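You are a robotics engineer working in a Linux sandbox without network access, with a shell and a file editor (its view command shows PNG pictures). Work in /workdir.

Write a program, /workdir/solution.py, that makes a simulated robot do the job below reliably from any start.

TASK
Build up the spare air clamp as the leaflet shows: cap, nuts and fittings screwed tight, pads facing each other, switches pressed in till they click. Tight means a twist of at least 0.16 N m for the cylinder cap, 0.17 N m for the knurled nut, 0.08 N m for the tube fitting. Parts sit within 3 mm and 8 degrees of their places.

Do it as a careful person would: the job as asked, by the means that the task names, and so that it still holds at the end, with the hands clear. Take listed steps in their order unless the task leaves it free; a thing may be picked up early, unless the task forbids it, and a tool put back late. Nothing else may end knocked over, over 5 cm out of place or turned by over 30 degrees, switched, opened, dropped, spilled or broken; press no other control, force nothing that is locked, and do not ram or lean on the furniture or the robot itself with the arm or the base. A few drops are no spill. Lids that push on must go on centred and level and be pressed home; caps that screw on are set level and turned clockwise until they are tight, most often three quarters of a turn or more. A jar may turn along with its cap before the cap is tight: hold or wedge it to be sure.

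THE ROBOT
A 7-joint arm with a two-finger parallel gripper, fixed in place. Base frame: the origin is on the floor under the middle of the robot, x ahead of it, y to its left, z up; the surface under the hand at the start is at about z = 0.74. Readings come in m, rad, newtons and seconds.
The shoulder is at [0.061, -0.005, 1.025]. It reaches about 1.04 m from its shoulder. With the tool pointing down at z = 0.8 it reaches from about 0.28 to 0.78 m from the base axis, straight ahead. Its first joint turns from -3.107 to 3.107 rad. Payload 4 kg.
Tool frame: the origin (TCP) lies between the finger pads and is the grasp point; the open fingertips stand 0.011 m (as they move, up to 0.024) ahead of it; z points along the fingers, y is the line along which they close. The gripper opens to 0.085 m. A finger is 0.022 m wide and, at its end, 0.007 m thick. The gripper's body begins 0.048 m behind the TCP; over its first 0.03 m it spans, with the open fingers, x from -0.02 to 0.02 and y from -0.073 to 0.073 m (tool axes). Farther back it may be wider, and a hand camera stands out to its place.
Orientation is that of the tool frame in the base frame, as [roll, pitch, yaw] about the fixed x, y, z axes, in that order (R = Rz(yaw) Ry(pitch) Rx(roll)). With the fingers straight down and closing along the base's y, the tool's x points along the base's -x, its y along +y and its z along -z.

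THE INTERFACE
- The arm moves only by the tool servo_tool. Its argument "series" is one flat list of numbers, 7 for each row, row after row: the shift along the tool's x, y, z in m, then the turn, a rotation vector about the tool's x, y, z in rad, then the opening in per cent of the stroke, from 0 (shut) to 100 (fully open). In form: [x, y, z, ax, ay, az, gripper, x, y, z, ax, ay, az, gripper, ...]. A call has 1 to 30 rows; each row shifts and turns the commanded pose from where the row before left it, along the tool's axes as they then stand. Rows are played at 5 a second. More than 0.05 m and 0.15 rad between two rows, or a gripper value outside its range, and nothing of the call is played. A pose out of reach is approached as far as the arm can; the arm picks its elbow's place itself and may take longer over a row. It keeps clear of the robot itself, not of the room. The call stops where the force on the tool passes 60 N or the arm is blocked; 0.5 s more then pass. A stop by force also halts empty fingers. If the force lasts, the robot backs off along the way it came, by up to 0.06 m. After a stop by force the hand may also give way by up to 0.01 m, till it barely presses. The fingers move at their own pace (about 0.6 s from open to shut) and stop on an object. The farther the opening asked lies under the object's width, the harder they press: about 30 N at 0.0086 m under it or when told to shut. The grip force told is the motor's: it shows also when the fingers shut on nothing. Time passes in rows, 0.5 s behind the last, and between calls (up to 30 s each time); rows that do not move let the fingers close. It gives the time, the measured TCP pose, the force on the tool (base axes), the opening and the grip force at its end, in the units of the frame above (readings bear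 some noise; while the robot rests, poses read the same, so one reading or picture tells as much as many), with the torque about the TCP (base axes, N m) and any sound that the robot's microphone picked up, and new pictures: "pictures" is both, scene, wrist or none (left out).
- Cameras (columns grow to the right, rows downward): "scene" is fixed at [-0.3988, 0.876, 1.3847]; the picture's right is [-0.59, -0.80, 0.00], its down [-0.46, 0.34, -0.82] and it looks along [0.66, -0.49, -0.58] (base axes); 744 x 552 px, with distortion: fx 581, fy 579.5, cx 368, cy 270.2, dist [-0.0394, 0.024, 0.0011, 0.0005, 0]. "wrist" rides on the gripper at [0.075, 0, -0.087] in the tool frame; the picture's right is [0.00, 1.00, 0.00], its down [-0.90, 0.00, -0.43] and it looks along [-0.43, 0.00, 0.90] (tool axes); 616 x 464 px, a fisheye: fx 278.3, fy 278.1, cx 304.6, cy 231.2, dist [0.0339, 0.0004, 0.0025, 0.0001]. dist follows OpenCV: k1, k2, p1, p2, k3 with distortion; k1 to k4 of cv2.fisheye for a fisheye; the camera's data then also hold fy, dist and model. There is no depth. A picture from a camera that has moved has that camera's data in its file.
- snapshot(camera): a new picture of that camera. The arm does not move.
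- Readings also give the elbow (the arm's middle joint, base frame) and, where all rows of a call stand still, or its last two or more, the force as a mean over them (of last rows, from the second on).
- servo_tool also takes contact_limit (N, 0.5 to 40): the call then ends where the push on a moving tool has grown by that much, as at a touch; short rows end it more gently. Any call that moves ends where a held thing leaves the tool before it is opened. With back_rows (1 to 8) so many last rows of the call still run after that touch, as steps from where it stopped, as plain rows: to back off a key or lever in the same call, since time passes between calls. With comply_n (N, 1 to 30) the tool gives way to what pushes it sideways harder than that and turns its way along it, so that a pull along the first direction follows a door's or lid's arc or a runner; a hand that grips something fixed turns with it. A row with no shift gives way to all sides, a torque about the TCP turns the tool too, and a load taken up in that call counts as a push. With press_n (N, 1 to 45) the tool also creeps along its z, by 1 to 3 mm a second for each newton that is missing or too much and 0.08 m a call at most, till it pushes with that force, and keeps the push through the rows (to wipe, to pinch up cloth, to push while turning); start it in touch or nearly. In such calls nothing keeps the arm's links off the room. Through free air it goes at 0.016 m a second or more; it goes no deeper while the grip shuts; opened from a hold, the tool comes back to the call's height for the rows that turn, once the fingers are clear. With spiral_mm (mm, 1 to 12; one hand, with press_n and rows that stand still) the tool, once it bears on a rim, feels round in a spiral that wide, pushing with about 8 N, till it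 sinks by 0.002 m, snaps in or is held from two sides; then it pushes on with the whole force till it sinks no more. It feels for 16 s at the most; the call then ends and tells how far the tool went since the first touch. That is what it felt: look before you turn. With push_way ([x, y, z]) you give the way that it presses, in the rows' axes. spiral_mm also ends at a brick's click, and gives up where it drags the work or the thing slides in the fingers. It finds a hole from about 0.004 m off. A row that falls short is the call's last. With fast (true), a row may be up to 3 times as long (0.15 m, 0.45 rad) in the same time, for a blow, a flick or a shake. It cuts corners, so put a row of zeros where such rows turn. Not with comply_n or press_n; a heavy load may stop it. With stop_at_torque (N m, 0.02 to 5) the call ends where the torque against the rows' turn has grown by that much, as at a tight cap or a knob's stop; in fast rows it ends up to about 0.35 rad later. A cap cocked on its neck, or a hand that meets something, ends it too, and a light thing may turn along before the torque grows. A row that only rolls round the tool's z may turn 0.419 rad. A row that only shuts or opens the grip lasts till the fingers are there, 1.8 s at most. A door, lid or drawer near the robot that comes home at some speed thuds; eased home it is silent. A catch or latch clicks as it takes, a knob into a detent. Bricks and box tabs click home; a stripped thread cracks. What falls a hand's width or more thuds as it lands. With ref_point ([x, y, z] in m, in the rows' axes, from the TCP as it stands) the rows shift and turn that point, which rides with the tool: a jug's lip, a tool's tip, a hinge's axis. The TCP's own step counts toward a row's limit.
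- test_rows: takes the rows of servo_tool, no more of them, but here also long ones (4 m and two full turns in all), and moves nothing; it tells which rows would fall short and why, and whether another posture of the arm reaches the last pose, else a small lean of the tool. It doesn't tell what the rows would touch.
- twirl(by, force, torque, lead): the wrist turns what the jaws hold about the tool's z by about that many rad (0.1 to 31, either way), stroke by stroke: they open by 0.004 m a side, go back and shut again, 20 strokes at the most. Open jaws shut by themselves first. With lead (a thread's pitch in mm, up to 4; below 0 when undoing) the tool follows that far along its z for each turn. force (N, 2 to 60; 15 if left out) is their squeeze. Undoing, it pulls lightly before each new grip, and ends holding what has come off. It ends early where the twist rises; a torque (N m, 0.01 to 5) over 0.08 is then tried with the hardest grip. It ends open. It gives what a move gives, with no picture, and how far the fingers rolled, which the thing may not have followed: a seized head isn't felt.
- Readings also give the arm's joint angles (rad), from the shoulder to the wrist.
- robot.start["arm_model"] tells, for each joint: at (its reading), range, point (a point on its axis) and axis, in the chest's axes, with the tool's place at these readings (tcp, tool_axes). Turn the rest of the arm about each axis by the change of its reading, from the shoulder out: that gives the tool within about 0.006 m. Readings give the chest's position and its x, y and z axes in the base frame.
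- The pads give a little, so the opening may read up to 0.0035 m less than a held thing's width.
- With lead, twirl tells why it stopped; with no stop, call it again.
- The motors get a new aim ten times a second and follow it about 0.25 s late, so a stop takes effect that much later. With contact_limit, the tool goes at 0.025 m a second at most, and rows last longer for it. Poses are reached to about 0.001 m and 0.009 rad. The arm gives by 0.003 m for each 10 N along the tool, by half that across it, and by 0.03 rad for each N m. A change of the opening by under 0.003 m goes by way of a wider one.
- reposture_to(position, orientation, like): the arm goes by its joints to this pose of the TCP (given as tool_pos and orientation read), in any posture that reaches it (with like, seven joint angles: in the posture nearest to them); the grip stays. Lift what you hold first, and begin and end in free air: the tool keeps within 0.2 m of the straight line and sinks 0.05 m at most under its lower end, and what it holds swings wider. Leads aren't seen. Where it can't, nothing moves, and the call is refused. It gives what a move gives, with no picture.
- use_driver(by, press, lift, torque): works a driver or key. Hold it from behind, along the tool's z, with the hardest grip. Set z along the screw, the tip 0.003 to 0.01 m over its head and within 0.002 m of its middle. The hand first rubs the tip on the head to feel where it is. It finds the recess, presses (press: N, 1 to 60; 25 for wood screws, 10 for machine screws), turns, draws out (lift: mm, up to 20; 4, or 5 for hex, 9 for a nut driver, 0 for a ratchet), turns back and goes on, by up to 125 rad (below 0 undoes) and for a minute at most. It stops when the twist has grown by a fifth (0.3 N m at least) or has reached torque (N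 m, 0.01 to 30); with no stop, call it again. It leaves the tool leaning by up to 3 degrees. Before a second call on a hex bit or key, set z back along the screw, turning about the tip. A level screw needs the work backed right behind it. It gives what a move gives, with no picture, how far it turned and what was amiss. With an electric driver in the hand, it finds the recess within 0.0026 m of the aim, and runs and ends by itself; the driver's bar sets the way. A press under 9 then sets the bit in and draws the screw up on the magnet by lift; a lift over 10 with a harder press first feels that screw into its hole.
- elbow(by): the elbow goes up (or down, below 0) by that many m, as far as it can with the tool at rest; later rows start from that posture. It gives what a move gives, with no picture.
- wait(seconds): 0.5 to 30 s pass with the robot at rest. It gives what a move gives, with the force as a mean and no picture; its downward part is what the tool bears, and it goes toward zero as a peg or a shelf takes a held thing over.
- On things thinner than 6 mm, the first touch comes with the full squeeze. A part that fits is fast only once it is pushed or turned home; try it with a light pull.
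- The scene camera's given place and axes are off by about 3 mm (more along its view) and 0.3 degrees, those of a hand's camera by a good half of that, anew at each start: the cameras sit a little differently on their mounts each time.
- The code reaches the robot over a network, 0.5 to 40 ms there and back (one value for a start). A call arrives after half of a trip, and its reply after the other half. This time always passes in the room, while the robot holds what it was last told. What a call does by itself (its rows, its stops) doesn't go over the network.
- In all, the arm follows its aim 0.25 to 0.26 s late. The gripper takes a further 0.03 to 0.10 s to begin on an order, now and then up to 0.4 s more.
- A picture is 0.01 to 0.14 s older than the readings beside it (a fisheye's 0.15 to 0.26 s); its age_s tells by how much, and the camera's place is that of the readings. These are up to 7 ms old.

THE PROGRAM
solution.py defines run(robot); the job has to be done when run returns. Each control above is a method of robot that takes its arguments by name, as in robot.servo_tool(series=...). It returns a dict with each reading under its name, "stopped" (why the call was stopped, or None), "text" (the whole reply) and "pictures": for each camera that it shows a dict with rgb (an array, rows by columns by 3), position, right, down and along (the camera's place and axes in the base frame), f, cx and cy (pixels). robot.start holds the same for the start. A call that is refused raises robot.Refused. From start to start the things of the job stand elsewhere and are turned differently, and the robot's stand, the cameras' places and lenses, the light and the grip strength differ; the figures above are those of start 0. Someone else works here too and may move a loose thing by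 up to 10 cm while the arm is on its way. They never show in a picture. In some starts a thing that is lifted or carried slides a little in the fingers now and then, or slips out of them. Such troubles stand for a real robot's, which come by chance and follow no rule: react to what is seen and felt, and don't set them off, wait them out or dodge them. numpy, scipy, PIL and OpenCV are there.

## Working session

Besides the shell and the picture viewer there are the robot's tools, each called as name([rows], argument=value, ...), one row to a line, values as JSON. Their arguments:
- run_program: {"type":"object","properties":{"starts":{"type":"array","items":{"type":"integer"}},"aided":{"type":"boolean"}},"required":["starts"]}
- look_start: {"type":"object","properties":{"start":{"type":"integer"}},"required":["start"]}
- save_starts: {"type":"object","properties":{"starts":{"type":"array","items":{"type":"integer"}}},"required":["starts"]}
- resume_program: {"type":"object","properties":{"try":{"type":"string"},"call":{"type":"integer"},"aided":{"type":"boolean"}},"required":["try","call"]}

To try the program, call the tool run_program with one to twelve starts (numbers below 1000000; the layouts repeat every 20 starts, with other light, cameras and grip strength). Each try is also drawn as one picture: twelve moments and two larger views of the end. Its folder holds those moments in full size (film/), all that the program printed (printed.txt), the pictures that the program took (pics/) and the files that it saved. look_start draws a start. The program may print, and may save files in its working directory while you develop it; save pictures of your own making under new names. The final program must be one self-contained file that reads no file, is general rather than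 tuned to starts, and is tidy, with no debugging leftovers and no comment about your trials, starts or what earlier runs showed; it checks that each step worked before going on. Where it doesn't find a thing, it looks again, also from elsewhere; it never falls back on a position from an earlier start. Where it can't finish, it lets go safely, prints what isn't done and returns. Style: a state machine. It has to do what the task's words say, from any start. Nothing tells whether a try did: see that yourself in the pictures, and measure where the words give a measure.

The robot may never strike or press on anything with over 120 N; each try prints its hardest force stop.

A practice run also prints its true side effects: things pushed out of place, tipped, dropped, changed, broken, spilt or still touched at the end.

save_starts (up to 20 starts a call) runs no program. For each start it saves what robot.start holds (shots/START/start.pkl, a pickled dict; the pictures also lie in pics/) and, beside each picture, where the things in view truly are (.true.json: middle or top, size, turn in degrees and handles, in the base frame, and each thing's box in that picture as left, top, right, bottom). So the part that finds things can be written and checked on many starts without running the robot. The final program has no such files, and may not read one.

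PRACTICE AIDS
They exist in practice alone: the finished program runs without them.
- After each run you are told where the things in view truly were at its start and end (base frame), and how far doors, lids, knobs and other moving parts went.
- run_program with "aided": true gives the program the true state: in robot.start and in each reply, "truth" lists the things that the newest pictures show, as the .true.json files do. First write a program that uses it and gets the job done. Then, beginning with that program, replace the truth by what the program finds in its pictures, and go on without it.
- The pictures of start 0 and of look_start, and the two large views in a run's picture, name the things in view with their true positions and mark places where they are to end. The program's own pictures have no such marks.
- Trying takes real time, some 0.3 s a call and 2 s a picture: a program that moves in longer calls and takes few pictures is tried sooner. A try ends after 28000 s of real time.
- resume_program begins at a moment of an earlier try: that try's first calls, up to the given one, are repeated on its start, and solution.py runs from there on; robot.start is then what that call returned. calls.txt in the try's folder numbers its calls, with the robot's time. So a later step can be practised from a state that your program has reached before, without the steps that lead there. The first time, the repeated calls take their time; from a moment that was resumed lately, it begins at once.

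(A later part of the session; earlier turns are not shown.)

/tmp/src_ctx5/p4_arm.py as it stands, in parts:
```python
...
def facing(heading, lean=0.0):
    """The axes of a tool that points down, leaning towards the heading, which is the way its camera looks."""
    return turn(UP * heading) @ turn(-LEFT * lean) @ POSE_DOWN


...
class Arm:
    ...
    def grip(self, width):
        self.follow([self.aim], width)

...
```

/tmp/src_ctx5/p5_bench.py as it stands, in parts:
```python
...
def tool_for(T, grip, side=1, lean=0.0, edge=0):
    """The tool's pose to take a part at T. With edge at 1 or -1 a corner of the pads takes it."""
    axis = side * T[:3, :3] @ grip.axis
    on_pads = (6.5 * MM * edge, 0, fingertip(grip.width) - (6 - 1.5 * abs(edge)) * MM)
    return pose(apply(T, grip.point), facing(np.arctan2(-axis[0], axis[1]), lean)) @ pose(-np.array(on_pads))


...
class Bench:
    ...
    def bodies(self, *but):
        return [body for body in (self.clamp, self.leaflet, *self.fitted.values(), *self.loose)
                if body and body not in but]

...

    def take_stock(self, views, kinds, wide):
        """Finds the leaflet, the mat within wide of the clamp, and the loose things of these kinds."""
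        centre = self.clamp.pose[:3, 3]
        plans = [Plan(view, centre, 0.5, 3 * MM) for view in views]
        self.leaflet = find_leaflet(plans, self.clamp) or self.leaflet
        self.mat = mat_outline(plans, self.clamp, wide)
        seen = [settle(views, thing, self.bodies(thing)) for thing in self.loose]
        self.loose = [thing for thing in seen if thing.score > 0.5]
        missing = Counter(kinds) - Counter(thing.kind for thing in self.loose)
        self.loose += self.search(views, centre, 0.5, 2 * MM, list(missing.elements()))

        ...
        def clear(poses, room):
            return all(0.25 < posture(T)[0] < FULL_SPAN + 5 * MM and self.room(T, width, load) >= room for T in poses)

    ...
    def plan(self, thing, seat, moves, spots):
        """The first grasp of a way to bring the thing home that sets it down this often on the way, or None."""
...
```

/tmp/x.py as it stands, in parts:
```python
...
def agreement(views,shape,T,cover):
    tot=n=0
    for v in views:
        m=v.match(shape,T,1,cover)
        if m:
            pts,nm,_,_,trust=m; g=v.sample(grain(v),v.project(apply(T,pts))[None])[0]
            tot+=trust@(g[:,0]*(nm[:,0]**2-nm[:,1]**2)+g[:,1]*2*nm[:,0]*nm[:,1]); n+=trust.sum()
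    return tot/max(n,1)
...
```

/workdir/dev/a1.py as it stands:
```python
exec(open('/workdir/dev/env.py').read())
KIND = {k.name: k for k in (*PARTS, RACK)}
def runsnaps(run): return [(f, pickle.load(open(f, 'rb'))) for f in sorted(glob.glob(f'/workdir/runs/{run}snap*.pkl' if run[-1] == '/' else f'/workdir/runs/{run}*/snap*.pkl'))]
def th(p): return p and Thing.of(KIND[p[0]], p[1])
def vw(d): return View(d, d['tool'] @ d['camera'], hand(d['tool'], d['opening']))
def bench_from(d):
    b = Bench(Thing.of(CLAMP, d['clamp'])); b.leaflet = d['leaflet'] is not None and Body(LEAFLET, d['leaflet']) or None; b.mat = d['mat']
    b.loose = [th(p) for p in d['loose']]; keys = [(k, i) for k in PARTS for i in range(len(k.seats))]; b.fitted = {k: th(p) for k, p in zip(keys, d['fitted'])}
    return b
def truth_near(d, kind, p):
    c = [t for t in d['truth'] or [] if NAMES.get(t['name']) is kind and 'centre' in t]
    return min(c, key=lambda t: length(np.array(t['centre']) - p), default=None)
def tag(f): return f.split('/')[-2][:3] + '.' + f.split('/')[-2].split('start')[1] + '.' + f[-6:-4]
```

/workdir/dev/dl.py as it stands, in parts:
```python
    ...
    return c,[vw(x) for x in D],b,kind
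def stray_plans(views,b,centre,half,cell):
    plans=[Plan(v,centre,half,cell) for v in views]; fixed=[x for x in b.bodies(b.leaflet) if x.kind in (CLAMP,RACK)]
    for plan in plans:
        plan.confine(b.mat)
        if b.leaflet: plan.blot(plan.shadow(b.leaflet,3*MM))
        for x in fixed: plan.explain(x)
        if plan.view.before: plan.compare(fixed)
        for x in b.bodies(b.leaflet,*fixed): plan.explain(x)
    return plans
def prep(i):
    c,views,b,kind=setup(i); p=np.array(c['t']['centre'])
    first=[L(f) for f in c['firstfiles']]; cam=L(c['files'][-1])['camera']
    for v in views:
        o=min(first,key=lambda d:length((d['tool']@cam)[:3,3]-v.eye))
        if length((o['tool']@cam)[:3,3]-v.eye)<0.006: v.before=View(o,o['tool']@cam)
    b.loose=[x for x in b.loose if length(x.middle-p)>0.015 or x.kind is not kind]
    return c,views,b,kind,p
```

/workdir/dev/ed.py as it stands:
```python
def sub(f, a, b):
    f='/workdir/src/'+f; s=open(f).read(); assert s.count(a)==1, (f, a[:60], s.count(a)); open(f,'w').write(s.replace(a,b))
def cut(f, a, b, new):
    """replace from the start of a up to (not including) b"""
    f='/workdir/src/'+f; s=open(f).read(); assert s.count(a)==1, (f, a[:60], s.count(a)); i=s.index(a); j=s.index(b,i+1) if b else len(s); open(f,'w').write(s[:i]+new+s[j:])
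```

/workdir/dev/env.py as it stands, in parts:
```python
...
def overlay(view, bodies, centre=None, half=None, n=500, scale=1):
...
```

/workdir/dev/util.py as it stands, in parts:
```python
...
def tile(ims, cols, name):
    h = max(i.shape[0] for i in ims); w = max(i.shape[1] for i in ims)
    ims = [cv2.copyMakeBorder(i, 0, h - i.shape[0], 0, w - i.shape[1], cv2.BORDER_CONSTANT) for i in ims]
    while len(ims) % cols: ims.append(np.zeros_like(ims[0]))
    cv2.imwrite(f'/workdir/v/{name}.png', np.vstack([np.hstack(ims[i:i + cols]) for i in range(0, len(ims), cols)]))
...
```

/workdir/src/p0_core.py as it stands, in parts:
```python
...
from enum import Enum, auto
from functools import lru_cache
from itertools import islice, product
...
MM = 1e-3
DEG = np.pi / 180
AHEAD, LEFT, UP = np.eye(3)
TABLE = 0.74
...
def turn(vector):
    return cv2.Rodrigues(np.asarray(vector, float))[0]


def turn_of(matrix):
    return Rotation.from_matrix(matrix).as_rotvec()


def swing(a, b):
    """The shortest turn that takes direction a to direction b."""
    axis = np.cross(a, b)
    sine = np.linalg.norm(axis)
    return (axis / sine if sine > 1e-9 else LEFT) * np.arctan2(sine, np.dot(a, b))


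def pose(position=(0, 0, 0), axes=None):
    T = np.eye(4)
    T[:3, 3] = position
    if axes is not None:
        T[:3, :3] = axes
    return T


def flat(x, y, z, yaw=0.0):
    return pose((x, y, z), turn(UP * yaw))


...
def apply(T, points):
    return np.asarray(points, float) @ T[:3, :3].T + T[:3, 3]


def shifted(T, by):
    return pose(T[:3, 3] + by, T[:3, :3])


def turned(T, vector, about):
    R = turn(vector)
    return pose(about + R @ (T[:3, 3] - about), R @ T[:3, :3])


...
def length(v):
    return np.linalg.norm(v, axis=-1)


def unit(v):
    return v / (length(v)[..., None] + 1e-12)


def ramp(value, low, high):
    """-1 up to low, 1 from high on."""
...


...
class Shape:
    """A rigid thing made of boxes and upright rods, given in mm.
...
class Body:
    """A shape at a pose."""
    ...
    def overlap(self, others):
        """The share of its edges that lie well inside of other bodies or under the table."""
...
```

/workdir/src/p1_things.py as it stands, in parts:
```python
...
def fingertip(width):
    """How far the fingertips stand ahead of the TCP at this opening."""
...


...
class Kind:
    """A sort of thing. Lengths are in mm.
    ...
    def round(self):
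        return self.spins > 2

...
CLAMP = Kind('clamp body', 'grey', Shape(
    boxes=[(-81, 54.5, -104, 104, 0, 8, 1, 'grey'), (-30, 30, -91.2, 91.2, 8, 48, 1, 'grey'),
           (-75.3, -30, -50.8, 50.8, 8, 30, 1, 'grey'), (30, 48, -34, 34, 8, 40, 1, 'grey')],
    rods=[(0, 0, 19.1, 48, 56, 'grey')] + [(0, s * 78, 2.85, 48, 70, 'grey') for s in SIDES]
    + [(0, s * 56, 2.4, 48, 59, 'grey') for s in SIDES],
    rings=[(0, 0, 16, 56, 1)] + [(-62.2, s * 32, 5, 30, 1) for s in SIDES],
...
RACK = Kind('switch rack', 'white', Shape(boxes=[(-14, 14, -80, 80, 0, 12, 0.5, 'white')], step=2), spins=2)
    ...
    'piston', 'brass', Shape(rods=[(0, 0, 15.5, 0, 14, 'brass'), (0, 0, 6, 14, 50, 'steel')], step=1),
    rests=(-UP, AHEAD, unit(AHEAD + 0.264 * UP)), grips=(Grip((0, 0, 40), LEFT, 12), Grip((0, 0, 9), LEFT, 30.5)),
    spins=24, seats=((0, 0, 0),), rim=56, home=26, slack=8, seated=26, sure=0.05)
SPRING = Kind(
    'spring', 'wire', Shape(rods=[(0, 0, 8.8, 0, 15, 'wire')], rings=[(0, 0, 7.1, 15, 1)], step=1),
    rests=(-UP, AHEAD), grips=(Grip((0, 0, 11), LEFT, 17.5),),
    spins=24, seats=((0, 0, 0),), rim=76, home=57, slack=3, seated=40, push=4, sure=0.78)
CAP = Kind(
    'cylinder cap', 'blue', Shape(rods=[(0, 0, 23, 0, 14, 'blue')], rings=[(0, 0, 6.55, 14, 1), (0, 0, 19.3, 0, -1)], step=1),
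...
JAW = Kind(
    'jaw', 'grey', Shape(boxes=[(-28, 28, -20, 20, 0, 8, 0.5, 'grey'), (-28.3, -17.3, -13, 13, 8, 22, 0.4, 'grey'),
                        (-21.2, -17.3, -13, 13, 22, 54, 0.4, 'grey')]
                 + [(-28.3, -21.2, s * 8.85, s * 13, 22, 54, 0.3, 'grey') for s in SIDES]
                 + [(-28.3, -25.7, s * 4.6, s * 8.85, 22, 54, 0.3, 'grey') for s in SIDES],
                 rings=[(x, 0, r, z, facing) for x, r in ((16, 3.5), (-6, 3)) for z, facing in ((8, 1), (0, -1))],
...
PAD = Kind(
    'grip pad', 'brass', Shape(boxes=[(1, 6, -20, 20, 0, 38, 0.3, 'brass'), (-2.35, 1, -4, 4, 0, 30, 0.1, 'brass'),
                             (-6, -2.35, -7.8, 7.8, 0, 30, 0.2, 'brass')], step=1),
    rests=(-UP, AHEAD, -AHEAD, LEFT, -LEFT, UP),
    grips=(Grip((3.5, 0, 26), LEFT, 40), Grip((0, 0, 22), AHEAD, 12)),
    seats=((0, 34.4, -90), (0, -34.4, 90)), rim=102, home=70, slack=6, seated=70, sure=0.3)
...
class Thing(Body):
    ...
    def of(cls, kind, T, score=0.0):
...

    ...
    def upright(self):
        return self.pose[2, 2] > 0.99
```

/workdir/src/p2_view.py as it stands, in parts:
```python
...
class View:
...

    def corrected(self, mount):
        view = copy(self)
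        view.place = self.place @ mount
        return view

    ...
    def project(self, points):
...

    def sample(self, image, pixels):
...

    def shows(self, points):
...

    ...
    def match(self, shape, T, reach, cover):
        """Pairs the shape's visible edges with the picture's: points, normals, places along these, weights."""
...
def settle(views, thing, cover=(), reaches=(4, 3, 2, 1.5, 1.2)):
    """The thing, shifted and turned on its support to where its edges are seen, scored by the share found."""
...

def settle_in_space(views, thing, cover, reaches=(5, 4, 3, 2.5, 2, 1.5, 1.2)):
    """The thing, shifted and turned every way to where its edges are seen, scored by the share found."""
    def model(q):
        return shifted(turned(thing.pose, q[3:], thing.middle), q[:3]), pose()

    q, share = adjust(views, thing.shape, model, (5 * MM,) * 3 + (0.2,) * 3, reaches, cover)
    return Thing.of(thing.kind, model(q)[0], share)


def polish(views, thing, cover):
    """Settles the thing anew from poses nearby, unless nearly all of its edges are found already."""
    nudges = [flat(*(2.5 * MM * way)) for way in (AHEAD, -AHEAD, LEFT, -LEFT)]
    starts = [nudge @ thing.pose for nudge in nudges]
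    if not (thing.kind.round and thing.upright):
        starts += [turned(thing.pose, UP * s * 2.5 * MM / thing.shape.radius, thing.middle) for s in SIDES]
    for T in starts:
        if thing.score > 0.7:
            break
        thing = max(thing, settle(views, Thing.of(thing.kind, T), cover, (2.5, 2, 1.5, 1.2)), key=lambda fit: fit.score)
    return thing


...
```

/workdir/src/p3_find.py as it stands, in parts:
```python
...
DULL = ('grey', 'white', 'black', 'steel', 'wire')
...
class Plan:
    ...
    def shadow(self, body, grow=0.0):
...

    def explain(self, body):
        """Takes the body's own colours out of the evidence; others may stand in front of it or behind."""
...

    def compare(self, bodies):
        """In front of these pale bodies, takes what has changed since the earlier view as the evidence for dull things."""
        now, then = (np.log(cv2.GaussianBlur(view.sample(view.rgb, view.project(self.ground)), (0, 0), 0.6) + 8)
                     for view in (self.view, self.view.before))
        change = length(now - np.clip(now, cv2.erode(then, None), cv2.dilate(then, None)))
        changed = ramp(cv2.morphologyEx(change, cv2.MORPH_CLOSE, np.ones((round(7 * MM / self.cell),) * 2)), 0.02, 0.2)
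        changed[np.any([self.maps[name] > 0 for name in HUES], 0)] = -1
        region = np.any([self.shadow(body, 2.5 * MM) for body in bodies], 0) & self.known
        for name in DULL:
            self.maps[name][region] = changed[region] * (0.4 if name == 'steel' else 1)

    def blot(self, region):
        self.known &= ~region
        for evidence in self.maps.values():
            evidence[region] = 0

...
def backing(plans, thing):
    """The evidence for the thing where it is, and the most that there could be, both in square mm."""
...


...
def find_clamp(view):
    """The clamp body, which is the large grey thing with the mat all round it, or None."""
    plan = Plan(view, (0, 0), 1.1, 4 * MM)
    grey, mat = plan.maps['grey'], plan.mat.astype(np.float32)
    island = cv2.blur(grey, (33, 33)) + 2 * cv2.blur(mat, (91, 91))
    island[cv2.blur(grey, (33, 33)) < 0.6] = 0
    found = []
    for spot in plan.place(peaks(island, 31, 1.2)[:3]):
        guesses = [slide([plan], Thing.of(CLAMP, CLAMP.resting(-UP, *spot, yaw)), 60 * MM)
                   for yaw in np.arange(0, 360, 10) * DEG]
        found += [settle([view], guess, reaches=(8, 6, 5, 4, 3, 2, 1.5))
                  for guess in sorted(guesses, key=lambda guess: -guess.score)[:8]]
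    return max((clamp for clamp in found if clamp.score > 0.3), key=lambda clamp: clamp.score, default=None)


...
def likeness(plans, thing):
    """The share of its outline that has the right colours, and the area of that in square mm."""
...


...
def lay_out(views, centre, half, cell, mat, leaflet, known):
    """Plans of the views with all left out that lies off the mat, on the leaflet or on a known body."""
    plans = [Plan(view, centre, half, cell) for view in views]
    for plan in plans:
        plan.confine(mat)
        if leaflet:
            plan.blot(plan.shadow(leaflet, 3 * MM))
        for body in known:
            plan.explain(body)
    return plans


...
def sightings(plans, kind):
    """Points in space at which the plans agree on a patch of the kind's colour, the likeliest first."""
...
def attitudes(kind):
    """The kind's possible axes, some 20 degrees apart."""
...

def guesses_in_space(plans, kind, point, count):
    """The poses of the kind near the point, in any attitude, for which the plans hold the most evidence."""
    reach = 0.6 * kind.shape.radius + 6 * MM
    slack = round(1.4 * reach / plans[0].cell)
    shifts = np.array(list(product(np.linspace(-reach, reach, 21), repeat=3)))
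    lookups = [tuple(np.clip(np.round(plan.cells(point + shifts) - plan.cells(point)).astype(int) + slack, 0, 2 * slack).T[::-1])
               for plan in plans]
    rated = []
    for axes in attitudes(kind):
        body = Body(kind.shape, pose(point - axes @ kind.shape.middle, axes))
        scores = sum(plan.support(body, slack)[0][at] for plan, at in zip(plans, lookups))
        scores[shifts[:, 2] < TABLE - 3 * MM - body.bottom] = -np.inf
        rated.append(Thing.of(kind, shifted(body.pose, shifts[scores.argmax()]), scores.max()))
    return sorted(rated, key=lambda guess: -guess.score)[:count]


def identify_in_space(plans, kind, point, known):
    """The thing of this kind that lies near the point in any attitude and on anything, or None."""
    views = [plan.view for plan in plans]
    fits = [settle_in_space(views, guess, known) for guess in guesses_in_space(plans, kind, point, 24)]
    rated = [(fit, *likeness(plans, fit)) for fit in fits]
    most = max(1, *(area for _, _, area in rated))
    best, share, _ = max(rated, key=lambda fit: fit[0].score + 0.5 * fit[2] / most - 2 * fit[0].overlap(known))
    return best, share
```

```bash
cd /workdir; cat > /tmp/e1.py <<'E'
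exec(open('/workdir/dev/ed.py').read())
cut('p3_find.py','    def compare(self, bodies):','    def blot(self','''    def compare(self, body):
        """In front of a body that stays as it is, only what has changed since the earlier view counts as a dull thing."""
        now, then = (np.log(cv2.GaussianBlur(view.sample(view.rgb, view.project(self.ground)), (0, 0), 0.6) + 8)
                     for view in (self.view, self.view.before))
        change = length(now - np.clip(now, cv2.erode(then, None), cv2.dilate(then, None)))
        change = ramp(cv2.morphologyEx(change, cv2.MORPH_CLOSE, np.ones((round(7 * MM / self.cell),) * 2)), 0.02, 0.2)
        near = np.nonzero(self.shadow(body, 2.5 * MM))
        for name, evidence in self.maps.items():
            evidence[near] = np.clip(evidence[near], -0.3, np.maximum(change[near], -0.3) if name in DULL else 1)

''')
sub('p3_find.py','''            plan.explain(body)
    return plans''','''            (plan.compare if plan.view.before and body.kind in (CLAMP, RACK) else plan.explain)(body)
    return plans''')
cut('p3_find.py','def identify_in_space',None,'''def levelled(views, thing, known):
    """The thing laid flat on the table in one of its ways to rest if that is about as well seen, or else as it is."""
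    down = max(thing.kind.rests, key=lambda rest: rest @ thing.down)
    body = Body(thing.shape, turned(thing.pose, swing(thing.pose[:3, :3] @ down, -UP), thing.middle))
    if down @ thing.down < 0.96 or body.bottom > TABLE + 4 * MM:
        return thing
    level = settle(views, Thing.of(thing.kind, shifted(body.pose, UP * (TABLE - body.bottom))), known, (2.5, 2, 1.5, 1.2))
    return level if level.score > thing.score - 0.08 else thing


def identify_in_space(plans, kind, point, known):
    """The thing of this kind that lies near the point, in any attitude and on anything, or None."""
    views = [plan.view for plan in plans]
    guesses = guesses_in_space(plans, kind, point, 100 if kind is SPRING else 24)
    rated = [(fit, *likeness(plans, fit)) for fit in (settle_in_space(views, guess, known) for guess in guesses)]
    most = max(1, *(area for _, _, area in rated))
    best, share, _ = max(rated, key=lambda fit: fit[0].score + 0.5 * fit[2] / most - 2 * fit[0].overlap(known))
    if best.score < 0.33 or share < 0.15:
        return None
    spin = np.arctan2(best.down[1], best.down[0]) if kind.round else np.pi * (kind.spins == 2 and sum(best.down[:2]) < 0)
    return levelled(views, Thing.of(kind, best.pose @ flat(0, 0, 0, spin), best.score), known)


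''')
sub('p1_things.py','return self.pose[2, 2] > 0.99','return self.pose[2, 2] > 0.9999')
sub('p1_things.py','rests=(-UP, AHEAD, unit(AHEAD + 0.264 * UP)),','rests=(-UP, unit(AHEAD + 0.264 * UP)),')
sub('p1_things.py','rests=(-UP, AHEAD, -AHEAD, LEFT, -LEFT, UP),','rests=(-UP, AHEAD, -AHEAD),')
sub('p5_bench.py','''    on_pads = (6.5 * MM * edge, 0, fingertip(grip.width) - (6 - 1.5 * abs(edge)) * MM)
    return pose(apply(T, grip.point), facing(np.arctan2(-axis[0], axis[1]), lean)) @ pose(-np.array(on_pads))''','''    axes = facing(np.arctan2(-axis[0], axis[1]), lean)
    on_pads = (6.5 * MM * edge, 0, fingertip(grip.width) - (6 - 1.5 * abs(edge)) * MM)
    return pose(apply(T, grip.point), turn(swing(axes[:, 1], axis)) @ axes) @ pose(-np.array(on_pads))''')
sub('p5_bench.py','''    def take_stock(''','''    def sightings(self, views, kind):
        """A few points at which a thing of this kind may lie unnoticed."""
        known = self.bodies(self.leaflet)
        return sightings(lay_out(views, self.clamp.middle, 0.5, 2 * MM, self.mat, self.leaflet, known), kind)[:3]

    def identify(self, views, kind, point):
        known = self.bodies(self.leaflet)
        return identify_in_space(lay_out(views, point, 0.2, 1.5 * MM, self.mat, self.leaflet, known), kind, point, known)

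    def take_stock(''')
E
python3 /tmp/e1.py; python3 - <<'E'
s=open('/workdir/dev/dl.py').read()
i=s.index('def stray_plans'); j=s.index('def prep')
open('/workdir/dev/dl.py','w').write(s[:i]+s[j:])
E
cat > dev/d4.py <<'E'
exec(open('/workdir/dev/dl.py').read())
ims=[]; rng=np.random.default_rng(0)
for i in map(int,sys.argv[2:]):
    c,views,b,kind,p=prep(i); t=time.time()
    S=b.sightings(views,kind)
    k=next((k for k in range(len(S)) if length(S[k]-p)<kind.shape.radius+0.008),None); seed=p+rng.normal(0,0.004,3) if k is None else S[k]
    r=b.identify(views,kind,seed)
    if r is None: print('NONE',i,kind.name,k); continue
    pickle.dump((kind.name,r.pose),open(f'/workdir/dev/fit{i}.pkl','wb'))
    tilt=round(np.arccos(np.clip(r.pose[2,2],-1,1))/DEG,1); bad=length(r.middle-p)>0.003 or min(abs(tilt-c['t']['tilt']),abs(180-tilt-c['t']['tilt']) if kind is SPRING else 99)>10
    print('BAD' if bad else '   ',i,kind.name[-7:],f'seed {k}/{len(S)}','err',np.round((r.middle-p)*1000,1),'tilt',c['t']['tilt'],tilt,f'score {r.score:.2f} t {time.time()-t:.0f}',flush=True)
    if bad:
        vs=sorted(views,key=lambda v:length(v.eye-p)-v.shows(p[None])[0])[:2]
        for v in vs: im=overlay(v,[r],p,0.04,187); cv2.putText(im,str(i),(2,14),0,0.5,(0,255,255),1); ims.append(im)
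if ims: tile(ims,8,sys.argv[1])
E
(python3 dev/d4.py a 4 5 6 7 11 18 21 22 24 25 26 27 31 32 34 35 36 37 39 44 48 54 60 62 67 69 71 74 76 77 83 > /tmp/o1 &  python3 dev/d4.py b 17 28 51 52 65 79 84 85 2 12 23 45 59 73 88 10 30 72 87 13 19 40 1 0 14 > /tmp/o2; wait); cat /tmp/o1 /tmp/o2
```

```text
    4 piston seed 0/1 err [0.7 0.5 0.1] tilt 84 88.1 score 0.54 t 12
    5 spring seed 0/3 err [-0.2 -0.3 -1.1] tilt 0 3.4 score 0.60 t 27
    6 der cap seed 0/3 err [0.1 0.1 0.5] tilt 40 41.2 score 0.81 t 12
NONE 7 jaw 0
    11 fitting seed None/3 err [0.3 0.5 1.1] tilt 90 96.8 score 0.65 t 12
    18 jaw seed 0/3 err [-0.1 -0.   2.3] tilt 74 69.7 score 0.51 t 30
    21 fitting seed 0/3 err [ 0.6 -0.4  1.6] tilt 66 66.9 score 0.64 t 11
    22  switch seed 0/3 err [-0.8 -0.5  0.5] tilt 90 91.9 score 0.79 t 11
    24 piston seed 0/1 err [-0.2 -0.4  0.5] tilt 82 80.9 score 0.63 t 9
BAD 25 spring seed 0/3 err [ 1.3 -2.7  1.5] tilt 0 170.4 score 0.46 t 23
    26 der cap seed 0/3 err [-0.4 -0.7  0.1] tilt 11 12.9 score 0.76 t 10
    27 jaw seed 0/3 err [-0.1 -0.4  0.7] tilt 0 0.1 score 0.45 t 28
    31  switch seed 1/3 err [0.6 0.6 1.2] tilt 90 90.8 score 0.69 t 11
    32  switch seed 0/3 err [-0.2  0.1  1.4] tilt 0 1.7 score 0.71 t 11
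BAD 34 spring seed 0/3 err [-3.2 -3.3  1.5] tilt 90 112.0 score 0.49 t 29
    35 spring seed 0/3 err [ 0.3  0.2 -0.2] tilt 90 90.0 score 0.52 t 27
    36 der cap seed 0/3 err [-0.1 -0.2 -0.5] tilt 49 50.8 score 0.79 t 12
BAD 37 jaw seed 0/3 err [-14.1   9.2 -41.3] tilt 25 150.6 score 0.35 t 29
NONE 39 jaw 0
    44 fitting seed 2/3 err [ 1.1  2.  -0.4] tilt 90 91.7 score 0.54 t 9
BAD 48 spring seed 0/3 err [ 1.4 -0.3  0.5] tilt 0 87.1 score 0.57 t 25
    54 led nut seed 0/1 err [ 0.2 -0.2  0.4] tilt 180 179.1 score 0.78 t 11
    60 piston seed 0/1 err [ 0.1 -0.1  0.6] tilt 0 0.4 score 0.68 t 12
    62 der cap seed 0/3 err [-0.2  0.2 -0.4] tilt 169 168.7 score 0.90 t 11
BAD 67 spring seed 1/3 err [-0.3  2.6 -2.3] tilt 40 141.7 score 0.51 t 18
NONE 69 jaw 0
    71 fitting seed None/3 err [-1.2  0.1  0.8] tilt 91 100.2 score 0.50 t 7
    74  switch seed 0/3 err [ 0.4  0.2 -0.4] tilt 90 92.3 score 0.66 t 10
BAD 76 spring seed 0/3 err [ 0.6 -3.2 -0. ] tilt 90 160.1 score 0.55 t 18
    77 spring seed 0/3 err [ 0.  -0.3 -0.2] tilt 90 90.0 score 0.70 t 17
    83 led nut seed 0/1 err [-0.4 -0.1 -0.4] tilt 180 178.5 score 0.83 t 12
    17 jaw seed 0/3 err [-0.7  0.6  0.1] tilt 90 90.0 score 0.66 t 31
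    28 jaw seed 0/3 err [-0.1 -0.  -0. ] tilt 134 135.0 score 0.47 t 32
BAD 51 jaw seed 0/3 err [-0.6 -0.9 -3. ] tilt 6 0.0 score 0.36 t 30
    52 jaw seed 0/3 err [0.7 0.2 0. ] tilt 8 6.5 score 0.48 t 28
    65 jaw seed 0/3 err [-1.2 -1.5 -0. ] tilt 134 135.0 score 0.53 t 25
    79 jaw seed 0/3 err [-0.4 -0.4  0.6] tilt 99 97.8 score 0.68 t 26
    84 rip pad seed 1/2 err [-0.1 -0.4  0. ] tilt 90 90.0 score 0.90 t 15
    85 rip pad seed 1/2 err [0.8 0.6 1.4] tilt 90 88.7 score 0.83 t 14
    2 rip pad seed 0/3 err [-0.2  0.3  0. ] tilt 0 0.0 score 0.80 t 15
    12  switch seed 0/3 err [0.1 0.9 2.2] tilt 90 96.8 score 0.88 t 13
    23  switch seed 2/3 err [-0.2 -0.3  0.4] tilt 90 90.0 score 0.93 t 9
    45  switch seed 0/3 err [0.5 0.  0.4] tilt 90 90.0 score 0.84 t 10
    59  switch seed 0/3 err [-0.3 -0.2  0.4] tilt 90 90.0 score 0.82 t 12
    73  switch seed 0/3 err [ 0.3 -0.1  0.4] tilt 90 90.0 score 0.66 t 13
    88  switch seed 0/3 err [0.5 0.4 0.4] tilt 90 90.0 score 0.79 t 12
    10 fitting seed 1/3 err [-0.1 -0.6 -0.8] tilt 90 90.0 score 0.62 t 11
    30 fitting seed None/3 err [ 0.   0.3 -0.8] tilt 90 90.0 score 0.47 t 9
BAD 72 fitting seed 0/3 err [1.8 1.7 3.1] tilt 90 103.2 score 0.54 t 8
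    87 fitting seed 0/3 err [-0.3  0.8 -0.8] tilt 90 90.0 score 0.57 t 9
    13 piston seed 0/1 err [0.7 1.  0.2] tilt 106 104.8 score 0.68 t 9
    19 led nut seed 0/2 err [0.2 0.3 0. ] tilt 180 180.0 score 0.90 t 9
    40 led nut seed 1/3 err [-0.1  0.1 -0.1] tilt 90 90.0 score 0.66 t 9
    1 led nut seed 0/3 err [-0.2  0.   0. ] tilt 0 0.0 score 0.84 t 9
    0 piston seed 0/3 err [-0.5  0.3  0. ] tilt 0 0.0 score 0.69 t 7
    14 spring seed 0/3 err [-0.  -0.   0.5] tilt 0 0.0 score 0.75 t 30
```

```bash
cd /workdir; cat > /tmp/e1.py <<'E'
exec(open('/workdir/dev/ed.py').read())
cut('p3_find.py','def identify_in_space',None,'''def identify_in_space(plans, kind, point, known):
    """The thing of this kind that lies near the point, in any attitude and on anything, or None."""
    def merit(fit):
        return fit.score + agreement(views, fit, known) + 0.5 * backing(plans, fit)[0] / most - 2 * fit.overlap(known)

    def jolted(fit, size):
        shift, spin = size * chance.normal(size=(2, 3))
        return Thing.of(kind, shifted(turned(fit.pose, 0.15 * spin, fit.middle), 2 * MM * shift))

    plans = sorted(plans, key=lambda plan: length(plan.view.eye - point) - plan.view.shows(point[None])[0])[:5]
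    views, chance = [plan.view for plan in plans], np.random.default_rng(0)
    guesses = guesses_in_space(plans, kind, point, 50 if kind.round else 150)
    most = max(1, backing(plans, guesses[0])[0])
    fits = [settle_in_space(views[:3], guess, known, (7, 5, 3, 2)) for guess in guesses]
    for count, tries in ((8, 3), (2, 8)):
        fits = [settle_in_space(views, jolted(fit, i > 0), known, (4, 3, 2, 1.5, 1.2))
                for fit in sorted(fits, key=merit)[-count:] for i in range(tries)]
    best = max(fits, key=merit)
    if best.score < 0.33 or likeness(plans, best)[0] < 0.1:
        return None
    spin = np.arctan2(best.down[1], best.down[0]) if kind.round else np.pi * (kind.spins == 2 and sum(best.down[:2]) < 0)
    return levelled(views, Thing.of(kind, best.pose @ flat(0, 0, 0, spin), best.score), known)


''')
sub('p2_view.py','cover, reaches=(5, 4, 3, 2.5, 2, 1.5, 1.2)):','cover, reaches):')
sub('p2_view.py','''    def corrected(self''','''    @cached_property
    def grain(self):
        """For each pixel, the way across its edges or stripes at twice its angle, and as long as that way is clear."""
        light = np.log(self.rgb.mean(2) + 8)
        x, y = cv2.Scharr(light, -1, 1, 0) / 32, cv2.Scharr(light, -1, 0, 1) / 32
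        sums = cv2.GaussianBlur(np.dstack([x * x - y * y, 2 * x * y, x * x + y * y]), (0, 0), 1)
        return sums[..., :2] / (sums[..., 2:] + 0.02 ** 2)

    def corrected(self''')
sub('p2_view.py','''def polish(views''','''def agreement(views, thing, cover):
    """How well the grain of the views runs along the thing's edges, or along the coils of a spring. From -1 to 1."""
    total = count = 0
    for view in views:
        if match := view.match(COILS if thing.kind is SPRING else thing.shape, thing.pose, 1, cover):
            points, normals, _, _, trust = match
            grain, (x, y) = view.sample(view.grain, view.project(apply(thing.pose, points))[None])[0], normals.T
            total, count = total + trust @ (grain[:, 0] * (x * x - y * y) + grain[:, 1] * 2 * x * y), count + trust.sum()
    return total / max(count, 1)


def polish(views''')
sub('p1_things.py','''CAP = Kind(''','''COILS = Shape(rods=[(0, 0, 8.8, 0, 15, 'wire')], step=1,
              rings=[(0, 0, 7.1, 15, 1), (0, 0, 7.1, 0, -1)] + [(0, 0, 8.8, z, 0) for z in (3, 6, 9, 12)])
CAP = Kind(''')
sub('p0_core.py','from functools import lru_cache','from functools import cached_property, lru_cache')
E
python3 /tmp/e1.py; (python3 dev/d4.py a 4 5 7 11 18 25 27 34 35 37 39 44 48 67 69 71 > /tmp/o1 &  python3 dev/d4.py b 76 77 17 28 51 52 65 79 85 12 30 72 87 14 31 > /tmp/o2; wait); cat /tmp/o1 /tmp/o2
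```

```text
    4 piston seed 0/1 err [ 0.4  0.3 -0.7] tilt 84 84.7 score 0.61 t 23
    5 spring seed 0/3 err [-0.1 -0.4 -0.9] tilt 0 3.8 score 0.62 t 14
NONE 7 jaw 0
    11 fitting seed None/3 err [0.3 0.6 1.2] tilt 90 96.4 score 0.62 t 13
    18 jaw seed 0/3 err [-0.1 -0.1  1.7] tilt 74 72.1 score 0.56 t 50
    25 spring seed 0/3 err [ 1.1 -2.1 -1. ] tilt 0 8.2 score 0.49 t 14
    27 jaw seed 0/3 err [-0.1 -0.4  0.7] tilt 0 0.1 score 0.44 t 49
BAD 34 spring seed 0/3 err [-6.4 -2.4  8.5] tilt 90 93.3 score 0.48 t 13
BAD 35 spring seed 0/3 err [-3.8 -2.5  1.6] tilt 90 47.7 score 0.42 t 13
BAD 37 jaw seed 0/3 err [-11.7  10.2 -42.5] tilt 25 158.8 score 0.43 t 55
BAD 39 jaw seed 0/3 err [-0.9  3.7 -4. ] tilt 142 135.0 score 0.29 t 56
    44 fitting seed 2/3 err [ 0.5  0.7 -0.1] tilt 90 91.0 score 0.54 t 23
    48 spring seed 0/3 err [1.  0.4 0.3] tilt 0 4.5 score 0.73 t 21
    67 spring seed 1/3 err [-0.7 -0.4  0.9] tilt 40 44.4 score 0.49 t 19
    69 jaw seed 0/3 err [-0.   0.7 -1.2] tilt 11 10.4 score 0.50 t 79
    71 fitting seed None/3 err [-0.3  0.2  1.7] tilt 91 89.3 score 0.53 t 20
BAD 76 spring seed 0/3 err [ 0.1 -1.6 -1.5] tilt 90 0.0 score 0.56 t 15
    77 spring seed 0/3 err [ 0.  -0.3 -0.2] tilt 90 90.0 score 0.70 t 11
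    17 jaw seed 0/3 err [-0.7  0.8  0.1] tilt 90 90.0 score 0.64 t 46
    28 jaw seed 0/3 err [-0.   0.2 -0. ] tilt 134 135.0 score 0.48 t 49
    51 jaw seed 0/3 err [-0.1 -0.4 -0.9] tilt 6 6.3 score 0.52 t 50
BAD 52 jaw seed 0/3 err [-1.8  2.2 -2. ] tilt 8 0.0 score 0.38 t 54
    65 jaw seed 0/3 err [-0.9  0.1 -0. ] tilt 134 135.0 score 0.62 t 49
    79 jaw seed 0/3 err [-0.7  0.4 -0.7] tilt 99 98.8 score 0.69 t 53
    85 rip pad seed 1/2 err [0.8 0.6 1.4] tilt 90 88.8 score 0.84 t 35
    12  switch seed 0/3 err [0.1 0.3 1. ] tilt 90 95.7 score 0.84 t 39
    30 fitting seed None/3 err [ 0.   0.3 -0.8] tilt 90 90.0 score 0.47 t 22
BAD 72 fitting seed 0/3 err [1.8 1.7 3.1] tilt 90 102.8 score 0.54 t 23
    87 fitting seed 0/3 err [0.4 0.5 1.8] tilt 90 98.6 score 0.70 t 25
    14 spring seed 0/3 err [-0.  -0.1  0.5] tilt 0 0.0 score 0.75 t 19
    31  switch seed 1/3 err [0.6 0.7 1.3] tilt 90 91.2 score 0.70 t 28
```

```bash
cd /workdir; cat > /tmp/x.py <<'E'
exec(open('/workdir/dev/dl.py').read())
ims=[]
for i in (37,39,52,34):
    c,views,b,kind,p=prep(i); known=b.bodies(b.leaflet); seed=b.sightings(views,kind)[0]
    plans=lay_out(views,seed,0.2,1.5*MM,b.mat,b.leaflet,known)
    plans = sorted(plans, key=lambda plan: length(plan.view.eye - seed) - plan.view.shows(seed[None])[0])[:5]; vs=[q.view for q in plans]
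    A=[a for a in attitudes(kind) if abs(np.arccos(a[2,2])/DEG-c['t']['tilt'])<13]
    T=[Thing.of(kind,pose(p-a@kind.shape.middle,a)) for a in A]; T=sorted(T,key=lambda t:-backing(plans,t)[0])[:25]
    true=max((settle_in_space(vs,t,known,(5,4,3,2,1.5,1.2)) for t in T),key=lambda t:t.score)
    G=guesses_in_space(plans,kind,seed,2000)
    ang=[length(turn_of(g.pose[:3,:3].T@true.pose[:3,:3]))/DEG for g in G]
    print(i,'seed',(seed-p)*1000,'true',(true.middle-p)*1000,round(true.score,2),'agree',round(agreement(vs,true,known),2),'back',backing(plans,true),'best guess',backing(plans,G[0]),[(k,round(ang[k]),round(length(G[k].middle-p)*1000)) for k in np.argsort(ang)[:4]])
    for q in plans:
        m=cv2.cvtColor(((q.maps[kind.colour]+1)*127).astype(np.uint8),cv2.COLOR_GRAY2BGR); s=q.shadow(true).astype(np.uint8); m[(s-cv2.erode(s,None))>0]=(255,0,255); ims.append(m)
tile(ims,5,'a')
E
python3 /tmp/x.py
```

```text
37 seed [ -6.31  15.59 -32.  ] true [ 1.71  1.18 -0.29] 0.47 agree 0.48 back (20769.629974365234, np.float32(26250.75)) best guess (18883.899536132812, np.float32(20889.0)) [(np.int64(300), 6, 16), (np.int64(370), 14, 21), (np.int64(718), 21, 23), (np.int64(225), 21, 23)]
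39 seed [-7.31 16.59  5.  ] true [-0.2  -0.28 -0.65] 0.53 agree 0.54 back (11525.588607788086, np.float32(18105.75)) best guess (11818.573654174805, np.float32(17851.5)) [(np.int64(2), 4, 7), (np.int64(0), 19, 5), (np.int64(4), 20, 14), (np.int64(11), 20, 11)]
52 seed [  9.53   8.76 -25.  ] true [-1.91  1.85  0.12] 0.41 agree 0.38 back (7848.738967895508, np.float32(13563.0)) best guess (7442.109558105469, np.float32(13315.5)) [(np.int64(0), 6, 3), (np.int64(2), 12, 4), (np.int64(1), 14, 1), (np.int64(3), 17, 4)]
34 seed [-1.31  0.59  1.  ] true [ 1.05  0.49 -1.66] 0.47 agree 0.24 back (949.867956161499, np.float32(1878.75)) best guess (1185.339900970459, np.float32(2133.0)) [(np.int64(59), 19, 2), (np.int64(98), 20, 2), (np.int64(27), 21, 3), (np.int64(17), 28, 3)]
```

View /workdir/v/a.png

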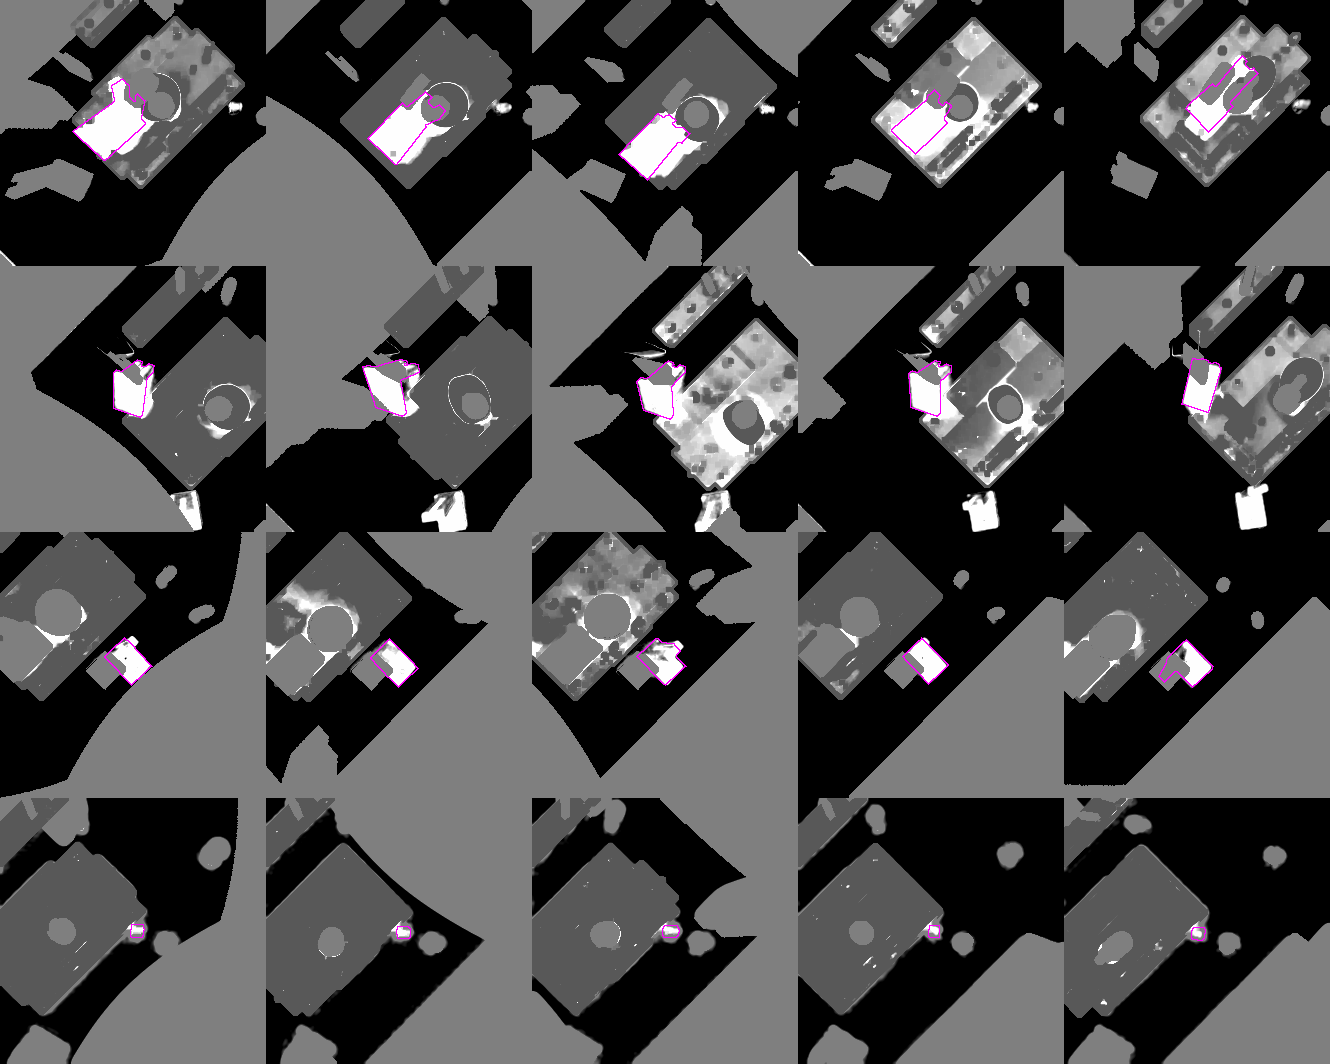

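```bash
cd /workdir; cat > /tmp/e1.py <<'E'
exec(open('/workdir/dev/ed.py').read())
sub('p3_find.py','''        change = length(now - np.clip''','''        now -= np.median((now - then)[self.known], 0) if self.known.any() else 0
        change = length(now - np.clip''')
sub('p3_find.py','''def guesses_in_space(plans, kind, point, count):
    """The poses of the kind near the point, in any attitude, for which the plans hold the most evidence."""''','''def guesses_in_space(plans, kind, point, every):
    """Poses of the kind near the point, in every so many-th attitude, those with the most evidence first."""''')
sub('p3_find.py','for axes in attitudes(kind):','for axes in attitudes(kind)[::every]:')
sub('p3_find.py','key=lambda guess: -guess.score)[:count]','key=lambda guess: -guess.score)')
sub('p3_find.py','''    guesses = guesses_in_space(plans, kind, point, 50 if kind.round else 150)
''','''    point = np.mean([guess.middle for guess in guesses_in_space(plans, kind, point, 7)[:5]], 0)
    guesses = guesses_in_space(plans, kind, point, 1)[:100 if kind in (SPRING, JAW, PAD) else 40]
''')
sub('p3_find.py','((8, 3), (2, 8))','((8, 3), (3, 6), (1, 12))')
sub('p3_find.py','level.score > thing.score - 0.08','level.score > 0.9 * thing.score')
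sub('p3_find.py','0.5 * backing(plans, fit)[0] / most','0.4 * backing(plans, fit)[0] / most')
E
python3 /tmp/e1.py; (python3 dev/d4.py a 7 34 35 37 39 76 > /tmp/o1 &  python3 dev/d4.py b 52 27 25 69 28 72 > /tmp/o2; wait); cat /tmp/o1 /tmp/o2
```

```text
NONE 7 jaw 0
BAD 34 spring seed 0/3 err [-3.3 -5.1 -0.2] tilt 90 90.0 score 0.51 t 19
    35 spring seed 0/3 err [ 0.3  0.1 -0.2] tilt 90 90.0 score 0.48 t 21
BAD 37 jaw seed 0/3 err [-10.   15.4 -39.9] tilt 25 155.2 score 0.42 t 50
NONE 39 jaw 0
BAD 76 spring seed 0/3 err [ 0.  -1.8 -1.5] tilt 90 0.0 score 0.55 t 18
    52 jaw seed 0/3 err [ 0.5 -0.6  0.2] tilt 8 7.9 score 0.55 t 56
    27 jaw seed 0/3 err [-0.1 -0.4  0.7] tilt 0 0.1 score 0.44 t 51
    25 spring seed 0/3 err [ 0.2 -0.8  1.1] tilt 0 5.1 score 0.48 t 22
    69 jaw seed 0/3 err [-0.   0.7 -1.2] tilt 11 10.4 score 0.50 t 61
    28 jaw seed 0/3 err [-0.   0.2 -0. ] tilt 134 135.0 score 0.48 t 52
BAD 72 fitting seed 0/3 err [1.9 1.6 3.2] tilt 90 103.0 score 0.53 t 16
```

```bash
cd /workdir; cat > /tmp/x.py <<'E'
exec(open('/workdir/dev/dl.py').read())
for i in (37,39):
    c,views,b,kind,p=prep(i); known=b.bodies(b.leaflet); seed=b.sightings(views,kind)[0]
    print([(x.kind.name,(x.middle-p)*1000) for x in known if length(x.middle-p)<0.09])
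    plans=lay_out(views,seed,0.2,1.5*MM,b.mat,b.leaflet,known)
    plans = sorted(plans, key=lambda plan: length(plan.view.eye - seed) - plan.view.shows(seed[None])[0])[:5]; vs=[q.view for q in plans]
    A=[a for a in attitudes(kind) if abs(np.arccos(a[2,2])/DEG-c['t']['tilt'])<13]
    T=[Thing.of(kind,pose(p-a@kind.shape.middle,a)) for a in A]; T=sorted(T,key=lambda t:-backing(plans,t)[0])[:25]
    true=max((settle_in_space(vs,t,known,(5,4,3,2,1.5,1.2)) for t in T),key=lambda t:t.score)
    point = np.mean([guess.middle for guess in guesses_in_space(plans, kind, seed, 7)[:5]], 0)
    G=guesses_in_space(plans,kind,point,1)
    ang=[length(turn_of(g.pose[:3,:3].T@true.pose[:3,:3]))/DEG for g in G]
    print(i,'seed',(point-p)*1000,'true',round(true.score,2),'agree',round(agreement(vs,true,known),2),'back',backing(plans,true),true.overlap(known),'best guess',backing(plans,G[0]))
    for k in np.argsort(ang)[:5]:
        f=settle_in_space(vs[:3],G[k],known,(7,5,3,2)); g=settle_in_space(vs,G[k],known,(5,4,3,2))
        print('  ',k,round(ang[k]),(G[k].middle-p)*1000,'->',(f.middle-p)*1000,round(f.score,2),round(agreement(vs,f,known),2),'|',(g.middle-p)*1000,round(g.score,2),round(agreement(vs,g,known),2))
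E
python3 /tmp/x.py
```

```text
[('clamp body', array([ 31.69, -30.41, -49.  ])), ('piston', array([ 41.07, -21.05, -33.  ])), ('cylinder cap', array([ 14.86, -45.49, -61.  ]))]
37 seed [ -2.37  10.49 -45.57] true 0.47 agree 0.48 back (20885.973266601562, np.float32(26271.0)) 0.0 best guess (19076.859283447266, np.float32(20792.25))
   359 6 [ -2.37  10.49 -22.96] -> [ -1.93   9.67 -18.81] 0.22 0.13 | [ -3.13  10.49 -22.43] 0.2 0.13
   406 14 [ -2.37  10.49 -22.96] -> [ -3.49   9.57 -24.34] 0.18 0.17 | [ -3.39   9.42 -23.77] 0.23 0.19
   716 21 [  0.86  13.72 -29.42] -> [ -0.44  11.84 -34.95] 0.2 0.05 | [ -0.91  12.81 -32.16] 0.16 0.02
   234 21 [  0.86  13.72 -22.96] -> [  2.11  12.69 -18.36] 0.22 0.15 | [  1.16  13.16 -20.86] 0.19 0.13
   263 22 [ -2.37   4.03 -16.5 ] -> [ -0.73   3.6  -13.2 ] 0.19 0.2 | [ -1.7    4.48 -15.3 ] 0.21 0.2
[('grip pad', array([-10.94, -28.12,   8.  ]))]
39 seed [2.38 8.84 7.58] true 0.53 agree 0.54 back (11522.402572631836, np.float32(18105.75)) 0.008547008547008548 best guess (11799.796646118164, np.float32(17779.5))
   2 4 [5.61 5.61 1.12] -> [4.38 5.91 2.83] 0.28 0.34 | [3.69 6.06 1.87] 0.27 0.35
   0 19 [ 2.38  2.38 -2.11] -> [ 3.78  2.67 -2.95] 0.16 0.2 | [ 3.25  2.34 -2.46] 0.16 0.2
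   4 20 [8.84 5.61 4.35] -> [7.48 5.9  5.07] 0.2 0.34 | [6.88 5.14 3.69] 0.23 0.35
   5 20 [5.61 5.61 1.12] -> [3.74 6.   0.27] 0.17 0.19 | [6.28 7.54 2.59] 0.18 0.16
   10 21 [5.61 8.84 1.12] -> [9.39 7.34 4.76] 0.25 0.18 | [8.57 7.95 3.38] 0.23 0.19
```

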